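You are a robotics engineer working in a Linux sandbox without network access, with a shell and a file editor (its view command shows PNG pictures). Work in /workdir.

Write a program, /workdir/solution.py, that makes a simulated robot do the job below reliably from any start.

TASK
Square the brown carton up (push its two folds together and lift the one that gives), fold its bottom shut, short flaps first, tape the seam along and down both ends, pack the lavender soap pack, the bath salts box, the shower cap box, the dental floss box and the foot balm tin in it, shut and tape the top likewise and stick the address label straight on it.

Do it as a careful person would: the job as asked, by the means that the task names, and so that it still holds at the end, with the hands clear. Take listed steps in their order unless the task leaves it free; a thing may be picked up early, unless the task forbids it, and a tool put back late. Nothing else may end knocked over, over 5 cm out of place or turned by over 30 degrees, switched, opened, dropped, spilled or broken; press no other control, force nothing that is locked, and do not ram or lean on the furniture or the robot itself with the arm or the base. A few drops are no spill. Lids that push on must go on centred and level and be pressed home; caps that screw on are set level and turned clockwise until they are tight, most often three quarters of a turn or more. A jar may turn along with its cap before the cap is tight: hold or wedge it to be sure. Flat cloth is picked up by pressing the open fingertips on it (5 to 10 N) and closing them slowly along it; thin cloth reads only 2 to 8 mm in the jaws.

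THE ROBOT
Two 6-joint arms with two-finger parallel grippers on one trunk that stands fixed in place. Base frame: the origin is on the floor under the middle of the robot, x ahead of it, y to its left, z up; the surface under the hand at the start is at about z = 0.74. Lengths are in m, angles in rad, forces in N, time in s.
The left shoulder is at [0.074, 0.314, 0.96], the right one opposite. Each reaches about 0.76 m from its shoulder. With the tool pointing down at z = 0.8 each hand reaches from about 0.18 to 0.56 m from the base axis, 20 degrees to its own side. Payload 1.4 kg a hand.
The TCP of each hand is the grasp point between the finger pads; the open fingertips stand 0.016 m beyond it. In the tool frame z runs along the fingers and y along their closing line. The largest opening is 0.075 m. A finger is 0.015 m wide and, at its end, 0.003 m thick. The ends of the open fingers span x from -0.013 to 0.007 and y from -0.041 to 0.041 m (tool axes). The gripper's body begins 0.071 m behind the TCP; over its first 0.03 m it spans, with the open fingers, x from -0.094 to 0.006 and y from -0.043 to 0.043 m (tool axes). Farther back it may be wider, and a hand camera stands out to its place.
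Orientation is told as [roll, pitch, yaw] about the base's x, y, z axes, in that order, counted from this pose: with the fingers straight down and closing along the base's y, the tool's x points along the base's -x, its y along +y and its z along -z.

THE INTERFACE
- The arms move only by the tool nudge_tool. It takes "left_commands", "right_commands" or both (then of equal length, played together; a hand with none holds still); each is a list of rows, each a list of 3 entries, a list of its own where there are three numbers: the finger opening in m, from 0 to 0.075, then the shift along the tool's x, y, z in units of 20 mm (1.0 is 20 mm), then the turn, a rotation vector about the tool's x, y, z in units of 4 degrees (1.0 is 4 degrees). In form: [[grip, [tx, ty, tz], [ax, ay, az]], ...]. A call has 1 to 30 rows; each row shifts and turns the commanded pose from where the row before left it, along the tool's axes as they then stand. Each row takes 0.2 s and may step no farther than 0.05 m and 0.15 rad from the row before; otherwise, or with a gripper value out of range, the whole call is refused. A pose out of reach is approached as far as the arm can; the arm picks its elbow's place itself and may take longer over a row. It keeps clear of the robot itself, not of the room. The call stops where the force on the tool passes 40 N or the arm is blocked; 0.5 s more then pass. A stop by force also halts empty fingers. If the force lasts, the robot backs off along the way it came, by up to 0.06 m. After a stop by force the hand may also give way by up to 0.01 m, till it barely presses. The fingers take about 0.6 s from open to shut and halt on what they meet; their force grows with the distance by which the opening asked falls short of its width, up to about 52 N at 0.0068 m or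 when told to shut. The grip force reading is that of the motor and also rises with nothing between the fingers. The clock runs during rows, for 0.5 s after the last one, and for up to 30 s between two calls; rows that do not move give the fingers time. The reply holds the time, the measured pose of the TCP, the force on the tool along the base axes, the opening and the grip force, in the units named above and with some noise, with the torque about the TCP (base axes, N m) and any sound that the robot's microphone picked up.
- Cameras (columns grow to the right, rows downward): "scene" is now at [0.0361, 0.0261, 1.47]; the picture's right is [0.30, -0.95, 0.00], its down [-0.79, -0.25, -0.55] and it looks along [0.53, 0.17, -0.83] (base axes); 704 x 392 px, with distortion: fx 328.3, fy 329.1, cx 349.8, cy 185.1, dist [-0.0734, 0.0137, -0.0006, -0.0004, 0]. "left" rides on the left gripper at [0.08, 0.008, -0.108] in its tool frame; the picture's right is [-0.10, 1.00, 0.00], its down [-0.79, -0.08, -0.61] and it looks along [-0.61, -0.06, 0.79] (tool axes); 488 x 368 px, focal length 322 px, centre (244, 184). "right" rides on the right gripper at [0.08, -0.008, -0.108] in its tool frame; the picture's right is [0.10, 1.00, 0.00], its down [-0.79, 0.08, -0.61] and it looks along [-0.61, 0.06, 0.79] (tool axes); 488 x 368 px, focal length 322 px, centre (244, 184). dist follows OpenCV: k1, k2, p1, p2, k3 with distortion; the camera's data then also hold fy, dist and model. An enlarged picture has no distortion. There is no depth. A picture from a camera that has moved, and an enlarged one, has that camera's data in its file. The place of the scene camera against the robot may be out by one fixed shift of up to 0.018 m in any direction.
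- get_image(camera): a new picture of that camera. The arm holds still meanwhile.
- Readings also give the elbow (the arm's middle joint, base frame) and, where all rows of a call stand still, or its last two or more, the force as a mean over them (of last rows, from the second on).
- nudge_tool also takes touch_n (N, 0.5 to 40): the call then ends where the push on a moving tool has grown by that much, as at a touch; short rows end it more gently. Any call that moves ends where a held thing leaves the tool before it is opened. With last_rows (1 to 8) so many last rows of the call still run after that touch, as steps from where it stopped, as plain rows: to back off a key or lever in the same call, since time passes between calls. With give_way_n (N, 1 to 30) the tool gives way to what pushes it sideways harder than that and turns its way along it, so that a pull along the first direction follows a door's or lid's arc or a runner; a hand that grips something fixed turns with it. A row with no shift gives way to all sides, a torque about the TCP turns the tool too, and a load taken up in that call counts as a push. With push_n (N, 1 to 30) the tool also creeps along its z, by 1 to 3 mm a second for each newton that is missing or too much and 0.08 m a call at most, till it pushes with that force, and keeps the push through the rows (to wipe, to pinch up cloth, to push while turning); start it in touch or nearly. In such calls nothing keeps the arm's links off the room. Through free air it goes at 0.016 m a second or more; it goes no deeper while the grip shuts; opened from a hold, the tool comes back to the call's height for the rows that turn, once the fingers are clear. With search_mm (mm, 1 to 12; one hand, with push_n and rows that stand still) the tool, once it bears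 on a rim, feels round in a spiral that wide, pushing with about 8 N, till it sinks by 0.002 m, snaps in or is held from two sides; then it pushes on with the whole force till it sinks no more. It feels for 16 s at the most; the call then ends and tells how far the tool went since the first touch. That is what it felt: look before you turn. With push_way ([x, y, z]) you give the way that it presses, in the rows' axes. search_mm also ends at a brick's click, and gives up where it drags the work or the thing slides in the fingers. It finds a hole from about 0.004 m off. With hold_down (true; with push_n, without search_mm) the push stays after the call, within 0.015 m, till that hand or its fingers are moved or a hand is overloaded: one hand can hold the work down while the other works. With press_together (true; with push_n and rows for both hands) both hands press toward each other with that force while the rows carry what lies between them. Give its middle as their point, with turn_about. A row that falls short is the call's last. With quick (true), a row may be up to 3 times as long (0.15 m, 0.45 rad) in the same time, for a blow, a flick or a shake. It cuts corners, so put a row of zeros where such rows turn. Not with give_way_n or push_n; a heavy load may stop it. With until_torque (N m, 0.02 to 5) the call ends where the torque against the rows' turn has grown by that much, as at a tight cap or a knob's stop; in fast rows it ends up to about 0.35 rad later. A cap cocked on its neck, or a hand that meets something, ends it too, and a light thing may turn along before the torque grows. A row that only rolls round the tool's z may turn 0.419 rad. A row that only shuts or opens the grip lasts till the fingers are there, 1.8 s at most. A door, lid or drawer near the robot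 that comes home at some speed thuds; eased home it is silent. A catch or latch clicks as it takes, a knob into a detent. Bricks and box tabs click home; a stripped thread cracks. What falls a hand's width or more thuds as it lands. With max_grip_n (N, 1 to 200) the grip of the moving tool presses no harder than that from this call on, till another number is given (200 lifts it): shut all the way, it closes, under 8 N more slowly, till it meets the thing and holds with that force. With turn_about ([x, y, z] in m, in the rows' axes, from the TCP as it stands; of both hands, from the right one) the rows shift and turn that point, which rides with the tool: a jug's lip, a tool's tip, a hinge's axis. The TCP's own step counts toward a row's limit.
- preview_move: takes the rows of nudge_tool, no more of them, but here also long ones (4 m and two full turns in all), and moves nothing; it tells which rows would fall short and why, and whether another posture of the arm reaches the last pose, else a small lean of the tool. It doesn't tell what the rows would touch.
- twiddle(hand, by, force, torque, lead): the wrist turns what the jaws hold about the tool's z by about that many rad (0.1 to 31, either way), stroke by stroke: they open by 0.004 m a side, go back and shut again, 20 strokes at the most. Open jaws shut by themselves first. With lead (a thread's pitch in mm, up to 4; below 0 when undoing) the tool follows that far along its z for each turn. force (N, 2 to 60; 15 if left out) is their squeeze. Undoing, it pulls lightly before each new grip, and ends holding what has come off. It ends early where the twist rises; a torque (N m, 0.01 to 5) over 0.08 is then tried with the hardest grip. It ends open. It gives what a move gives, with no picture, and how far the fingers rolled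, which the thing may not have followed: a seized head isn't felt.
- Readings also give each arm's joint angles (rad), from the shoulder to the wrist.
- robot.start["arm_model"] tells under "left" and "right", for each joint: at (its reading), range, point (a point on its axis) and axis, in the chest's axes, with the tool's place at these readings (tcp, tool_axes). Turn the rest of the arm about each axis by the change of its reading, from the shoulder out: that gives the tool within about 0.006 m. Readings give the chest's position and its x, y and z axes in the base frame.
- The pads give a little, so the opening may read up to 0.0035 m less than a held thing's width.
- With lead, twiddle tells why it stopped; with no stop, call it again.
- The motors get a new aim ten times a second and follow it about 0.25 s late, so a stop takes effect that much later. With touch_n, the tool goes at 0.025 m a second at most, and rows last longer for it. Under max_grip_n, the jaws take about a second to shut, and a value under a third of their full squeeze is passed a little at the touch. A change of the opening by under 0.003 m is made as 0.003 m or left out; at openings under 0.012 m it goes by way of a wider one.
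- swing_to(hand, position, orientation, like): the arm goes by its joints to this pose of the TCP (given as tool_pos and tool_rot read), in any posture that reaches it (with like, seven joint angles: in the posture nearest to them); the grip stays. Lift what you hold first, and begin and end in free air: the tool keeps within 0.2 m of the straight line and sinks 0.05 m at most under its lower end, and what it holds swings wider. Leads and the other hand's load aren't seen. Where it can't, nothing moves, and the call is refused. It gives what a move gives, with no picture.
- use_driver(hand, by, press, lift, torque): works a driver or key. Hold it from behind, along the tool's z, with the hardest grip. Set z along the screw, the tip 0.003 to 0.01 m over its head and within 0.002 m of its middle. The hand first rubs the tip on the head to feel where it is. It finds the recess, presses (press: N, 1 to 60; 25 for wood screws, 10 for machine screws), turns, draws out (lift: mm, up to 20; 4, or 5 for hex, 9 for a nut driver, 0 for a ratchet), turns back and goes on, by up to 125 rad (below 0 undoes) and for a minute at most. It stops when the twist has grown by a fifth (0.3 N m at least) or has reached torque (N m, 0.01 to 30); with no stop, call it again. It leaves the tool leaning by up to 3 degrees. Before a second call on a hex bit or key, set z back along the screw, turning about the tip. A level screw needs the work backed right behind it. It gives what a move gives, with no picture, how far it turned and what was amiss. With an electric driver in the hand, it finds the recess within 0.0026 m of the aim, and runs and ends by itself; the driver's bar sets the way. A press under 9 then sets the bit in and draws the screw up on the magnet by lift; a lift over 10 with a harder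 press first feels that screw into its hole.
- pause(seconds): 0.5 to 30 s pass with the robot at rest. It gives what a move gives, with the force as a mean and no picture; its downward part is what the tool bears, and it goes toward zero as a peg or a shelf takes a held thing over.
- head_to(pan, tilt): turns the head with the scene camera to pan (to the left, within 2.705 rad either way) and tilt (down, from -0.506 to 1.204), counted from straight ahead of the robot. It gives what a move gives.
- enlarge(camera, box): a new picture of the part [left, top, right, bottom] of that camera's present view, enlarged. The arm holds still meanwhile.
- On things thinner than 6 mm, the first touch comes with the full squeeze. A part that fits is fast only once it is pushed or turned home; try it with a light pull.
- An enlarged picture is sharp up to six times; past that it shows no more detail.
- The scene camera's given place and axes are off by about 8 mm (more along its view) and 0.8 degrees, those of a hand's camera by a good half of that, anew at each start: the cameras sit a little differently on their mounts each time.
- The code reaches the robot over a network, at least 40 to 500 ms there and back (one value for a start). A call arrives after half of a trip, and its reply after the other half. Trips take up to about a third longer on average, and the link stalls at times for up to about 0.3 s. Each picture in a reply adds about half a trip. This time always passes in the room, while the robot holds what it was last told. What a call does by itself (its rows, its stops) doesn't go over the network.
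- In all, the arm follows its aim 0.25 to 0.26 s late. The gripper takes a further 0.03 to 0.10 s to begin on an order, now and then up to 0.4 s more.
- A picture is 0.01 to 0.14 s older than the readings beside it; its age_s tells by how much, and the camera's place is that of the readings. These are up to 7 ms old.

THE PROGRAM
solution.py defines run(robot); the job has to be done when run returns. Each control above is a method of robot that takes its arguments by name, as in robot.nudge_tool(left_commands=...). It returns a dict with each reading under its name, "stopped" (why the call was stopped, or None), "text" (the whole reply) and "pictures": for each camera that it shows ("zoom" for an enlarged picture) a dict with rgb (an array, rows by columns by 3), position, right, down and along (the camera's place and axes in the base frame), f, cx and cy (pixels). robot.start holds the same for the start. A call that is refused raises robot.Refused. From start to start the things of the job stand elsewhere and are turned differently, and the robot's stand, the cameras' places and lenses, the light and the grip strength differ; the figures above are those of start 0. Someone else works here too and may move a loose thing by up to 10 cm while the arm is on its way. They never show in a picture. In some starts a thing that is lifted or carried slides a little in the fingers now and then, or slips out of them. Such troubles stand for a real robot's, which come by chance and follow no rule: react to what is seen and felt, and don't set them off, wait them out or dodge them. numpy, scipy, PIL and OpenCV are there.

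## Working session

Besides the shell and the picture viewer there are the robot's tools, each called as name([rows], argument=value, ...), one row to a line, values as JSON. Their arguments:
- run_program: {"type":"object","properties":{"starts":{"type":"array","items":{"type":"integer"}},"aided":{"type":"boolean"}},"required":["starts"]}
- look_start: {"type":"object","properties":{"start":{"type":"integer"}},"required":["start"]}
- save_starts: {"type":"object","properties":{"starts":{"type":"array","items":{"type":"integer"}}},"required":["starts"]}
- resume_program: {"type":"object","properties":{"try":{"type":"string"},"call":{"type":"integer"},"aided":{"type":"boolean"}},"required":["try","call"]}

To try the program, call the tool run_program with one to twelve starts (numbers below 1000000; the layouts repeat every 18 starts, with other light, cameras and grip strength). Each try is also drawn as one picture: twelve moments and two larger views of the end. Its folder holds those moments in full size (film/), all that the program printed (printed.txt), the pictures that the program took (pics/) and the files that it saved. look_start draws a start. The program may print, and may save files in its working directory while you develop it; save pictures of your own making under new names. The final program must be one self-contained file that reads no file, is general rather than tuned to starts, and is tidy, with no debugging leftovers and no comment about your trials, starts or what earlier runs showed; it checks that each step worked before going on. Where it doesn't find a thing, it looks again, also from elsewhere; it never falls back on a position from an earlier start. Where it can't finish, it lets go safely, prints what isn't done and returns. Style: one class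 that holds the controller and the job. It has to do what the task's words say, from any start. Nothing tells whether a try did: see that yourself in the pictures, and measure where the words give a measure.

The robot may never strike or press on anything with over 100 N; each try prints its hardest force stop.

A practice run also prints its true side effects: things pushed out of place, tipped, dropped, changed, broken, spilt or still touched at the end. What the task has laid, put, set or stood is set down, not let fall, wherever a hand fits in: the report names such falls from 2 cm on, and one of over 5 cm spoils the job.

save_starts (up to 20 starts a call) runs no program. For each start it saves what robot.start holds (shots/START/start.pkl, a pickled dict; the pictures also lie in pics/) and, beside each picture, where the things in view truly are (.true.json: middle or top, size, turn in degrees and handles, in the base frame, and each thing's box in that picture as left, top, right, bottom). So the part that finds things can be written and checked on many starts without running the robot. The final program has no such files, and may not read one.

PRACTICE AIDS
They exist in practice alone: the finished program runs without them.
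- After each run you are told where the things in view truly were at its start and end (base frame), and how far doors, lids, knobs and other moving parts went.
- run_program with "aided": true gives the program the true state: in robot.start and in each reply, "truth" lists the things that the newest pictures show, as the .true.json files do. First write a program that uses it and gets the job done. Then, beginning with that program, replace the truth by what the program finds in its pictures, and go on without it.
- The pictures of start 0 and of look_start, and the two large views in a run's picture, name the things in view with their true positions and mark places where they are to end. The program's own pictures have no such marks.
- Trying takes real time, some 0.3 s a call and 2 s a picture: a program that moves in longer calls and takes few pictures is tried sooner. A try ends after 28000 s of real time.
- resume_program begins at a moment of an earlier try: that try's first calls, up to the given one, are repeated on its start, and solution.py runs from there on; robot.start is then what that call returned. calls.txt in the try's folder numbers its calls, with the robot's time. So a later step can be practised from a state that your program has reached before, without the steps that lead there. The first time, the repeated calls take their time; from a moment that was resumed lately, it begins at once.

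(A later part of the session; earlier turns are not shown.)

View /workdir/v/a.png

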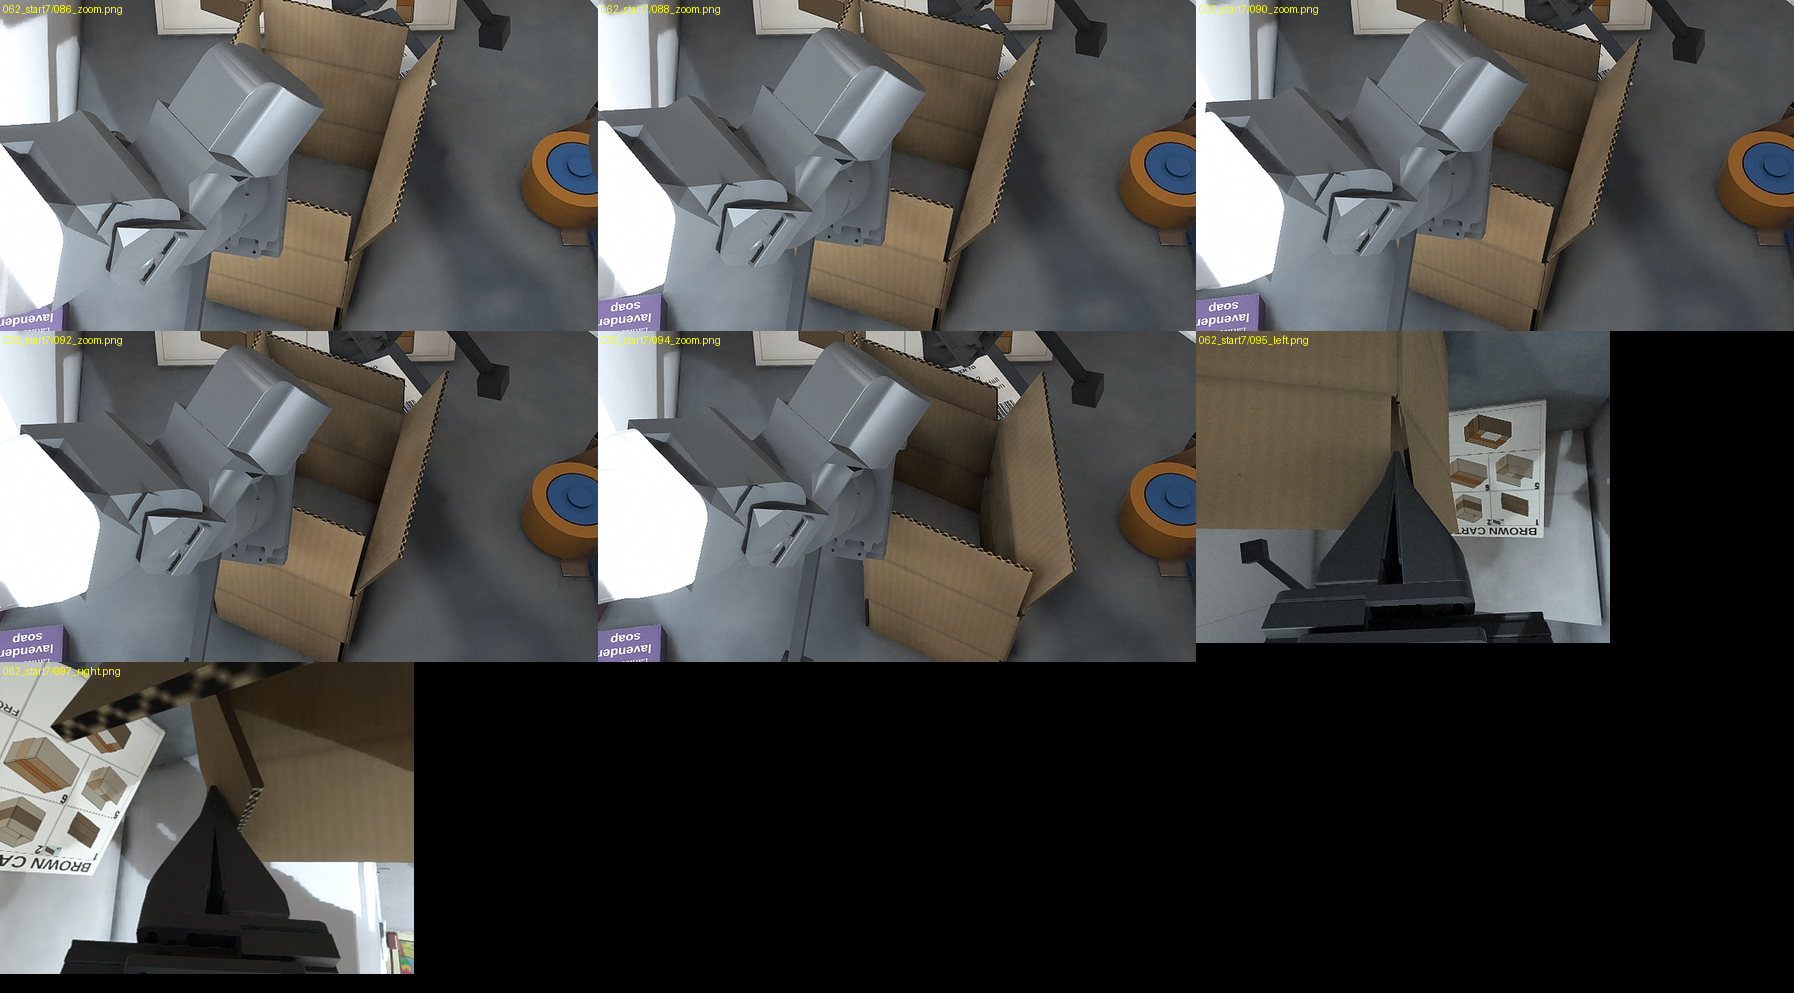

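```bash
cd /workdir && ls && wc -l src/*.py
```

```text
__pycache__
an.py
cal.py
cal2.py
dev.py
dry.py
e.py
e2.py
g.py
lib.py
mk.sh
mont.py
pf.py
pics
plot.py
runs
s1.py
s2.py
s3.py
shots
show.sh
solution.py
src
src_old
start0
t.py
top.py
v
vis.py
  445 src/a_head.py
  246 src/b_motion.py
  161 src/c_vision.py
  164 src/d_square.py
  144 src/e_fold.py
  114 src/e_move.py
  137 src/f_tape.py
   60 src/x_dev.py
 1471 total
```

```bash
cd /workdir && cat src/a_head.py
```

```text
import cv2
import numpy as np
from scipy.optimize import least_squares
from scipy.spatial.transform import Rotation

X, Y, Z = np.eye(3)
DEG = np.pi / 180
TABLE = 0.74
SIDE = {'left': 1, 'right': -1}
HANDS = tuple(SIDE)
OTHER = {'left': 'right', 'right': 'left'}
DOWN = np.diag([-1.0, 1.0, -1.0])

# Arm: link lengths, joint ranges, joint stiffness and the lead that overcomes each joint's friction.
UPPER_ARM, FOREARM, FOREARM_BEND = 0.264, np.hypot(0.245, 0.06), np.arctan2(0.06, 0.245)
WRIST_DROP, WRIST_TO_TCP = 0.074, np.array([0.044, 0.0, 0.1663])
Q_MIN = np.array([-2.583, -1.536, 0.035, -1.536, 0.035, -2.059])
Q_MAX = np.array([3.019, 2.059, 3.054, 1.536, 3.107, 2.059])
STIFFNESS = np.array([80.0, 80.0, 80.0, 10.0, 10.0, 10.0])
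FRICTION_LEAD = np.array([0.005, 0.012, 0.009, 0.010, 0.007, 0.006])
TIP, OPEN = 0.016, 0.075

# Balls (x, y, z, radius) that fill the palm and one finger, in tool axes.
PALM = np.array([(-.044, 0, -.135, .033), (-.044, 0, -.105, .033), (-.075, 0, -.092, .02),
                 (.08, 0, -.114, .02), (.05, 0, -.116, .008), (.02, 0, -.116, .008)]
                + [(x, y, -.072, .015) for x in (-.009, -.032, -.056, -.079) for y in (-.029, .029)])
FINGER = np.array([(x, .011, -.054, .013) for x in (-.009, -.032, -.056, -.079)]
                  + [(-.007, .008, -.033, .01), (-.026, .008, -.033, .01), (-.045, .007, -.033, .009),
                     (-.005, .003, -.014, .007), (-.018, .003, -.014, .007), (-.031, .003, -.016, .007),
                     (-.003, .002, 0, .005), (-.015, .002, 0, .005), (-.003, .001, .012, .004)])
FINGERTIPS = np.r_[35:41, 48:54]


class Trouble(Exception):
    """A step of the job did not work."""


# Geometry. Nearly all of it also works on arrays of points, angles and poses.

def vec(*values):
    return np.stack(np.broadcast_arrays(*values), -1).astype(float)


def unit(v):
    return np.asarray(v, float) / np.linalg.norm(v, axis=-1, keepdims=True)


def from_rotvec(w):
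    return Rotation.from_rotvec(np.reshape(w, (-1, 3))).as_matrix().reshape(np.shape(w) + (3,))


def rotvec(R):
    return Rotation.from_matrix(R.reshape(-1, 3, 3)).as_rotvec().reshape(R.shape[:-1])


def wrap(angle, period=360):
    return (angle + period / 2) % period - period / 2


def pose(p=(0, 0, 0), R=np.eye(3)):
    T = np.zeros(np.broadcast_shapes(np.shape(p)[:-1], R.shape[:-2]) + (4, 4))
    T[..., :3, :3], T[..., :3, 3], T[..., 3, 3] = R, p, 1
    return T


def moved(x, y, z):
    return pose(vec(x, y, z))


def spun(axis, degrees):
    return pose(R=from_rotvec(np.multiply.outer(degrees, axis) * DEG))


def flat_pose(x, y, yaw, z=TABLE):
    return moved(x, y, z) @ spun(Z, yaw)


def place(T):
    return T[..., :3, 3]


def yaw_of(T):
    return np.arctan2(T[..., 1, 0], T[..., 0, 0]) / DEG


def inv(T):
    return np.linalg.inv(T)


def apply(T, points):
    points = np.asarray(points, float)
    return points @ np.swapaxes(T[..., :3, :3], -1, -2) + (place(T) if points.ndim == 1 else place(T)[..., None, :])


def raised(T, height):
    return moved(0, 0, height) @ T


def leaning(azimuth, tilt, spin=0):
    """A tool pose with the fingertips at the origin, leaning from straight down toward an azimuth."""
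    return spun(Z, azimuth) @ spun(-Y, tilt) @ pose(R=DOWN) @ spun(-Z, spin) @ moved(0, 0, -TIP)


def between(start, end, share):
    share = np.asarray(share, float)[..., None]
    w = rotvec((inv(start) @ end)[..., :3, :3])
    return pose(place(start) + share * (place(end) - place(start)), start[..., :3, :3] @ from_rotvec(share * w))


def line(start, end, step=0.02, turn_step=0.1):
    """Poses along the straight way from start to end, without start."""
    change = inv(start) @ end
    count = np.ceil(max(np.linalg.norm(place(change)) / step, np.linalg.norm(rotvec(change[:3, :3])) / turn_step, 1))
    return between(start, end, np.arange(1, count + 1) / count)


def joined(*ways):
    """One way (..., poses, 4, 4) out of several, one after the other."""
    ways = [way[None] if way.ndim == 2 else way for way in ways]
    front = np.broadcast_shapes(*(way.shape[:-3] for way in ways))
    return np.concatenate([np.broadcast_to(way, front + way.shape[-3:]) for way in ways], -3)


def chain(hand, q):
    """Points on the joint axes, the axes, the TCP and the tool axes for joint angles (..., 6)."""
    side, q = SIDE[hand], np.asarray(q, float)
    q0, q1, q2, q3, q4, q5 = (q[..., i, None] for i in range(6))
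    out = np.cos(q0) * X - side * np.sin(q0) * Y
    across = np.cross(Z, out)

    def risen(angle):
        return np.sin(angle) * out + np.cos(angle) * Z

    base = vec(0.06, 0.3 * side, 0.96) + 0 * out
    shoulder = base + 0.02 * out
    elbow = shoulder + UPPER_ARM * risen(q1)
    knuckle = elbow + FOREARM * risen(q1 + q2 - FOREARM_BEND)
    up, ahead = risen(q1 + q2 + q3 - np.pi), risen(q1 + q2 + q3 - np.pi / 2)
    wrist = knuckle - WRIST_DROP * up
    yaw, roll = side * (q4 - np.pi / 2), side * q5
    back = np.cos(yaw) * up - np.sin(yaw) * across
    beside = np.cos(yaw) * across + np.sin(yaw) * up
    R = np.stack([-np.cos(roll) * ahead - np.sin(roll) * beside,
                  np.cos(roll) * beside - np.sin(roll) * ahead, -back], -1)
    points = np.stack([base, shoulder, elbow, knuckle, wrist, wrist], -2)
    axes = np.stack([-side * Z + 0 * out, across, across, across, side * ahead, side * back], -2)
    return points, axes, wrist + R @ WRIST_TO_TCP, R


def forward(hand, q):
    return pose(*chain(hand, q)[2:])


def inverse(hand, T):
    """Joint angles for tool poses (..., 4, 4) and their least margin to a limit (below 0: out of reach)."""
    side, R = SIDE[hand], T[..., :3, :3]
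    d = T[..., :3, 3] - R @ WRIST_TO_TCP - vec(0.06, 0.3 * side, 0.96)
    azimuth = np.arctan2(d[..., 1], d[..., 0])
    out = np.cos(azimuth)[..., None] * X + np.sin(azimuth)[..., None] * Y
    across = np.cross(Z, out)
    back = -R[..., 2]
    pitch = np.arctan2((back * out).sum(-1), back[..., 2])
    yaw = -np.arcsin(np.clip((back * across).sum(-1), -1, 1))
    roll = np.arctan2(-(R[..., 0] * across).sum(-1), (R[..., 1] * across).sum(-1))
    r = np.hypot(d[..., 0], d[..., 1]) - 0.02 + WRIST_DROP * np.sin(pitch)
    z = d[..., 2] + WRIST_DROP * np.cos(pitch)
    cosine = (r * r + z * z - UPPER_ARM ** 2 - FOREARM ** 2) / (2 * UPPER_ARM * FOREARM)
    bend = np.arccos(np.clip(cosine, -1, 1))
    q1 = np.arctan2(r, z) - np.arctan2(FOREARM * np.sin(bend), UPPER_ARM + FOREARM * np.cos(bend))
    q2 = bend + FOREARM_BEND
    wrist = wrap(pitch - q1 - q2 + np.pi, 2 * np.pi)
    q = np.stack([-side * azimuth, q1, q2, wrist, np.pi / 2 + side * yaw, side * roll], -1)
    margin = np.minimum(np.minimum(q - Q_MIN, Q_MAX - q).min(-1), bend - 0.25)
    return q, margin - np.maximum(np.abs(cosine) - 1, 0)


def bend_for(hand, q, push):
    """How far the joints give under a push: a force, then its place on the tool, then a moment."""
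    if push is None:
        return 0
    points, axes, tcp, R = chain(hand, q)
    size = push.shape[-1]
    at = tcp + (R @ (Z * TIP if size == 3 else push[..., 3:6])[..., None])[..., 0]
    torques = (np.cross(axes, at[..., None, :] - points) * push[..., None, :3]).sum(-1)
    return (torques + ((axes * push[..., None, 6:]).sum(-1) if size == 9 else 0)) / STIFFNESS


def arm_balls(hand, q, opening, extra=None):
    """Centres (..., n, 3) and radii of the balls that fill an arm and what it holds."""
    points, axes, tcp, R = chain(hand, q)
    shoulder, elbow, knuckle, wrist = (points[..., i, :] for i in range(1, 5))
    along = unit(knuckle - elbow)
    above = np.cos(FOREARM_BEND) * np.cross(along, axes[..., 2, :]) + np.sin(FOREARM_BEND) * along
    root, ahead = elbow + 0.06 * above, axes[..., 4, :] * SIDE[hand]
    balls = [(shoulder + (elbow - shoulder) * t, .045) for t in (.3, .55, .8, 1)]
    balls += [(root + (knuckle - root) * t, r)
              for t, r in ((.1, .048), (.3, .043), (.5, .04), (.7, .037), (.85, .037), (1, .042))]
    balls += [(wrist + .062 * ahead, .042), (wrist + .05 * ahead + .04 * unit(knuckle - wrist), .04),
              (wrist, .036), (wrist + .03 * ahead, .036)]
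    finger = FINGER + vec(0, opening / 2, 0, 0)
    local = np.vstack([PALM, finger, finger * vec(1, -1, 1, 1)] + ([] if extra is None else [extra]))
    centres = tcp[..., None, :] + local[:, :3] @ np.swapaxes(R, -1, -2)
    return (np.concatenate([np.stack([c for c, _ in balls], -2), centres], -2),
            np.r_[[r for _, r in balls], local[:, 3]])


def ball_gap(centres, radii, others, sizes):
    a, b = centres.astype(np.float32), np.swapaxes(others, -1, -2).astype(np.float32)
    gaps = a @ (-2 * b)
    gaps += np.einsum('...i,...i', a, a)[..., None]
    gaps += np.einsum('...ij,...ij->...j', b, b)[..., None, :] + 1e-6
    np.sqrt(gaps, out=gaps)
    gaps -= (radii[:, None] + sizes).astype(np.float32)
    return gaps.reshape(gaps.shape[:-2] + (-1,)).min(-1)


def block(low, high, T=np.eye(4)):
    """An obstacle: the pose of its middle and its half sizes."""
    low, high = vec(*low), vec(*high)
    return T @ pose((low + high) / 2), (high - low) / 2


def block_distance(obstacle, points):
    T, half = (np.asarray(part, np.float32) for part in obstacle)
    turn = np.swapaxes(T[..., :3, :3], -1, -2)
    local = turn @ np.swapaxes(np.asarray(points, np.float32), -1, -2) - turn @ T[..., :3, 3:]
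    x, y, z = (np.abs(local[..., i, :]) - half[i] for i in range(3))
    outside = np.sqrt(np.maximum(x, 0) ** 2 + np.maximum(y, 0) ** 2 + np.maximum(z, 0) ** 2)
    return outside + np.minimum(np.maximum(np.maximum(x, y), z), 0)


CORNERS = np.array([(x, y, z) for x in (-1, 1) for y in (-1, 1) for z in (-1, 1)], float)

# Carton: inner length and width, card thickness, and for long and short flaps the hinge's distance from the middle.
# Its frame lies in its middle: x along the long walls, z toward the end that is worked on.
# The shear is the angle between the front wall and the left one: 2 degrees when flat, 90 when square.
LENGTH, WIDTH, CARD, FLAP = 0.22, 0.15, 0.0035, 0.076
HINGE, SLOT, FLAT = (0.0503, 0.0461), 0.003, 2.0
OVERBEND = 135.0
TOUCH, FOLD_FORCE = 0.057, (6.0, 3.7)
FRONT, RIGHT, BACK, LEFT = range(4)
UPPER, LOWER = range(2)


def wall_frame(shear, wall):
    """The middle of a wall's inner face: x along the wall, y inward."""
    if wall % 2:
        return spun(Z, 90 * wall - 90) @ moved(LENGTH / 2, 0, 0) @ spun(Z, shear)
    return spun(Z, 90 * wall) @ pose(-WIDTH / 2 * vec(np.cos(shear * DEG), np.sin(shear * DEG), 0))


def flap_frame(shear, wall, angle, end=UPPER):
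    """The middle of a flap's hinge: x along it, z toward the flap's edge. The angle counts inward."""
    return wall_frame(shear, wall) @ spun(Y, 180 * end) @ moved(0, -CARD / 2, HINGE[wall % 2]) @ spun(-X, angle)


def carton_panels(shear, flaps=np.zeros((2, 4))):
    """The four walls, the upper flaps and the lower flaps as blocks."""
    halves = [LENGTH / 2, WIDTH / 2] * 2
    walls = [block((-half - 0.001, -CARD, -HINGE[i % 2]), (half + 0.001, 0, HINGE[i % 2]), wall_frame(shear, i))
             for i, half in enumerate(halves)]
    return walls + [block((SLOT - half, -CARD / 2, 0), (half - SLOT, CARD / 2, FLAP),
                          flap_frame(shear, i, flaps[end][i], end))
                    for end in (UPPER, LOWER) for i, half in enumerate(halves)]


def standing(x, y, yaw, tilt=90.0, lift=0.0):
    """The carton's frame when it stands on its lower flaps, or, while flat, leans at a tilt from the table."""
    height = (HINGE[0] + FLAP) * np.sin(tilt * DEG) + (CARD + WIDTH / 2 * np.sin(FLAT * DEG)) * np.cos(tilt * DEG)
    return flat_pose(x, y, yaw, TABLE + height + lift) @ spun(X, 90 - tilt)


def lying(x, y, yaw):
    return standing(x, y, yaw, 0.0)


def carton_points(carton, shear):
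    """Points spread over the walls and the straight flaps."""
    grid = vec(np.linspace(-0.5, 0.25, 4)[:, None], 0, vec(-0.126, -0.05, 0.05, 0.126)).reshape(-1, 3)
    return np.concatenate([apply(carton @ wall_frame(shear, wall), grid * ((LENGTH, WIDTH)[wall % 2], 0, 1))
                           for wall in range(4)], -2)


def corners_of(blocks):
    return np.concatenate([apply(T, CORNERS * half) for T, half in blocks], -2)


def rim_of(T, half):
    """Points on the edges of a block."""
    steps = np.linspace(-1, 1, 5)
    grid = vec(steps[:, None, None], steps[:, None], steps).reshape(-1, 3)
    return apply(T, grid[(np.abs(grid) == 1).sum(1) > 1] * half)


def seam_of(carton):
    """The middle of the upper seam: x along it, toward the end that lies away from the robot and to its right."""
    return carton @ moved(0, 0, HINGE[0] + CARD / 2) @ spun(Z, 180 * (carton[..., 0, 0] < carton[..., 1, 0]))


def glide(keys, counts):
    """Values that go straight from each key (a list of numbers) to the next, in so many steps."""
    keys = [vec(*key) for key in keys]
    keys = [key[None] if key.ndim == 1 else key for key in keys]
    keys = np.broadcast_arrays(*keys)
    parts = [a + (b - a) * np.arange(1, n + 1)[:, None] / n for a, b, n in zip(keys, keys[1:], counts) if n]
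    return np.moveaxis(np.concatenate(parts, -2), -1, 0)


def flap_grip(along, depth, side, skew):
    """The tool in a flap's frame, with the fingertips so deep over its edge. side's sign puts the camera."""
    return moved(along, 0, FLAP - depth) @ leaning(90 + 90 * np.sign(side), skew)


def placed(T, blocks):
    return [(T @ B, half) for B, half in blocks]


# Tape gun, lying on its side: x along the handle toward the head, z up from the table.
ROLL, ROLL_RADIUS = vec(0.036, 0.008, 0.031), 0.054
ROLLER, ROLLER_RADIUS = vec(0.1415, -0.0505, 0.031), 0.012
HANDLE_Y, HANDLE_WIDTH = -0.0178, 0.022
GUN_BLOCKS = [block((-.1535, -.029, 0), (-.03, -.007, .047)), block((-.018, -.046, 0), (.09, .062, .058)),
              block((.09, -.0625, 0), (.1535, -.015, .058))]
GUN_BALLS = np.array([(x, HANDLE_Y, .029, .02) for x in (-.138, -.11, -.08, -.05)]
                     + [(.036 + .04 * np.cos(a), .008 + .04 * np.sin(a), z, .018)
                        for a in np.arange(10) * np.pi / 5 for z in (.014, .044)]
                     + [(x, y, z, .014) for x, y in ((.1415, -.0505), (.11, -.036)) for z in (.012, .031, .048)])
# The hand takes the gun one way to move it on the table, and the other way round to tape with it.
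CARRYING = moved(-0.062, HANDLE_Y, 0.007) @ leaning(0, 20)
TAPING = moved(-0.036, HANDLE_Y, 0.007) @ leaning(0, 15, 180)

# The roller's distance from the carton's middle on an end wall, the tape's length down it, the pitch that cuts.
ROLLED, TAIL, CUTTING = LENGTH / 2 + CARD + ROLLER_RADIUS, 0.055, 72.0
# Pitches of the gun and the place where the left hand changes its hold; then the left hand's two holds.
TAPING_RANGES = [(85, 105), (60, 100), (-0.04, 0.05), (25, 90), (15, 50), (15, 48),
                 (-0.08, -0.04), (0, 50), (-0.085, 0.085), (-0.055, 0.055), (-180, 180), (0, 55), (-180, 180)]
HOLD_DOWN, CLAMP_OPENING = 17.0, 0.05


def gun_balls(grasp):
    return np.column_stack([apply(inv(grasp), GUN_BALLS[:, :3]), GUN_BALLS[:, 3]])


def roller_push(seam, along, upward):
    force = np.multiply(seam[..., :3, 0], along[..., None]) + upward[..., None] * Z
    return np.concatenate(np.broadcast_arrays(force, apply(inv(TAPING), ROLLER)), -1)


def gun_at(seam, x, z, pitch):
    """The gun with its roller's axis at x, z in the seam's plane and its head pitched down."""
    return seam @ moved(x, 0, z) @ spun(Y, pitch) @ spun(X, 90) @ pose(-ROLLER)


def camera_pose(picture):
    axes = Rotation.from_matrix(np.column_stack([picture[k] for k in ('right', 'down', 'along')])).as_matrix()
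    return pose(picture['position'], axes)


def project(picture, points):
    """Pixels (0 is the middle of the first one) of points in the base frame."""
    p = apply(inv(picture['pose']), points)
    x, y = (p[..., i] / np.maximum(p[..., 2], 0.01) for i in (0, 1))
    return np.stack([picture['cx'] + picture['f'] * x, picture['cy'] + picture['f'] * y], -1) - 0.5


def rays(picture, pixels):
    d = (np.asarray(pixels, float) + 0.5 - (picture['cx'], picture['cy'])) / picture['f']
    return unit(np.concatenate([d, np.ones_like(d[..., :1])], -1) @ picture['pose'][:3, :3].T)


def on_level(picture, pixels, z):
    d, eye = rays(picture, pixels), picture['pose'][:3, 3]
    return eye + d * (z - eye[2]) / d[..., 2:]


def sample(image, pixels):
    pixels = np.asarray(pixels, np.float32)
    return cv2.remap(image, pixels[..., 0], pixels[..., 1], cv2.INTER_LINEAR, borderMode=cv2.BORDER_CONSTANT)


def silhouette(picture, blocks, scale=1):
    mask = np.zeros(np.array(picture['rgb'].shape[:2]) * scale, np.uint8)
    for T, half in blocks:
        corners = (project(picture, apply(T, CORNERS * half)) + 0.5) * scale - 0.5
        cv2.fillConvexPoly(mask, cv2.convexHull(np.clip(corners * 8, -1e6, 1e6).astype(np.int32)), 255, shift=3)
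    return mask


def outline(picture, blocks, spacing=0.008):
    """Points on the outline of some blocks: the block's number, the point in it, and the outward way in the picture."""
    numbers, points, normals, pixels = [], [], [], []
    for number, (T, half) in enumerate(blocks):
        eye = apply(inv(T), picture['pose'][:3, 3])
        for axis in np.flatnonzero(half > 0.005):
            b, c = (axis + 1) % 3, (axis + 2) % 3
            for sb, sc in ((1, 1), (1, -1), (-1, 1), (-1, -1)):
                if (sb * eye[b] > half[b]) == (sc * eye[c] > half[c]):
                    continue
                local = np.zeros((int(2 * half[axis] / spacing) + 1, 3))
                local[:, axis] = np.linspace(0.003 - half[axis], half[axis] - 0.003, len(local))
                local[:, b], local[:, c] = sb * half[b], sc * half[c]
                at = project(picture, apply(T, local))
                way = unit(at[-1] - at[0] + 1e-9)
                normal = vec(way[1], -way[0])
                normal *= np.sign(normal @ (at.mean(0) - project(picture, T[:3, 3])))
                numbers += [number] * len(local)
                points += list(local)
                normals += [normal] * len(local)
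                pixels += list(at)
    numbers, points, normals, pixels = map(np.array, (numbers, points, normals, pixels))
    beyond = pixels[:, None] + normals[:, None] * vec(1.0, 2.5, 4.5)[:, None]
    keep = sample(silhouette(picture, blocks, 2), beyond * 2 + 0.5).max(1) < 128
    return numbers[keep], points[keep], normals[keep], pixels[keep]


def card_map(rgb):
    """How much each pixel looks like brown card, from 0 to 1."""
    r, g, b = np.moveaxis(cv2.GaussianBlur(rgb, (0, 0), 0.6), -1, 0)
    total = r + g + b + 6
    warmth = (r - b) / total
    hue = (g - b) / np.maximum(r - b, 1)
    return (np.clip((warmth - 0.05) / 0.07, 0, 1) * np.clip((0.36 - warmth) / 0.05, 0, 1)
            * np.clip((0.33 - np.abs(hue - 0.55)) / 0.1, 0, 1)).astype(np.float32)


def find_edges(picture, pixels, normals, reach):
    """Looks along the normals for the place where card ends. Gives the offsets and which of them count."""
    along = np.arange(-reach - 4, reach + 4.01, 0.5)
    sideways = normals[:, ::-1] * (1, -1)
    grid = pixels[:, None] + normals[:, None] * along[:, None]
    card = sum(sample(picture['card'], grid + k * sideways[:, None]) for k in (-1.5, 0, 1.5)) / 3
    clear = sample(picture['clear'], grid)
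    total, hidden = np.cumsum(card, 1), np.cumsum(clear < 0.99, 1)
    score = (2 * total[:, 8:-8] - total[:, :-16] - total[:, 16:]) / 8
    score *= hidden[:, 16:] == hidden[:, :-16]
    best = (score - 0.3 * np.abs(along[8:-8]) / (reach + 2)).argmax(1)
    rows = np.arange(len(best))
    offset = along[8:-8][best] + 0.25
    near = pixels[:, None] + normals[:, None] * (offset[:, None] + np.arange(-3, 3.01, 0.5))[..., None]
    warm = sum(sample(picture['warm'], near + k * sideways[:, None]) for k in (-1.5, 0, 1.5))
    drop = np.maximum(warm[:, :-1] - warm[:, 1:], 0) ** 2
    offset += drop @ np.arange(-2.75, 3, 0.5) / (drop.sum(1) + 1e-6)
    return offset, score[rows, best] > 0.5
```

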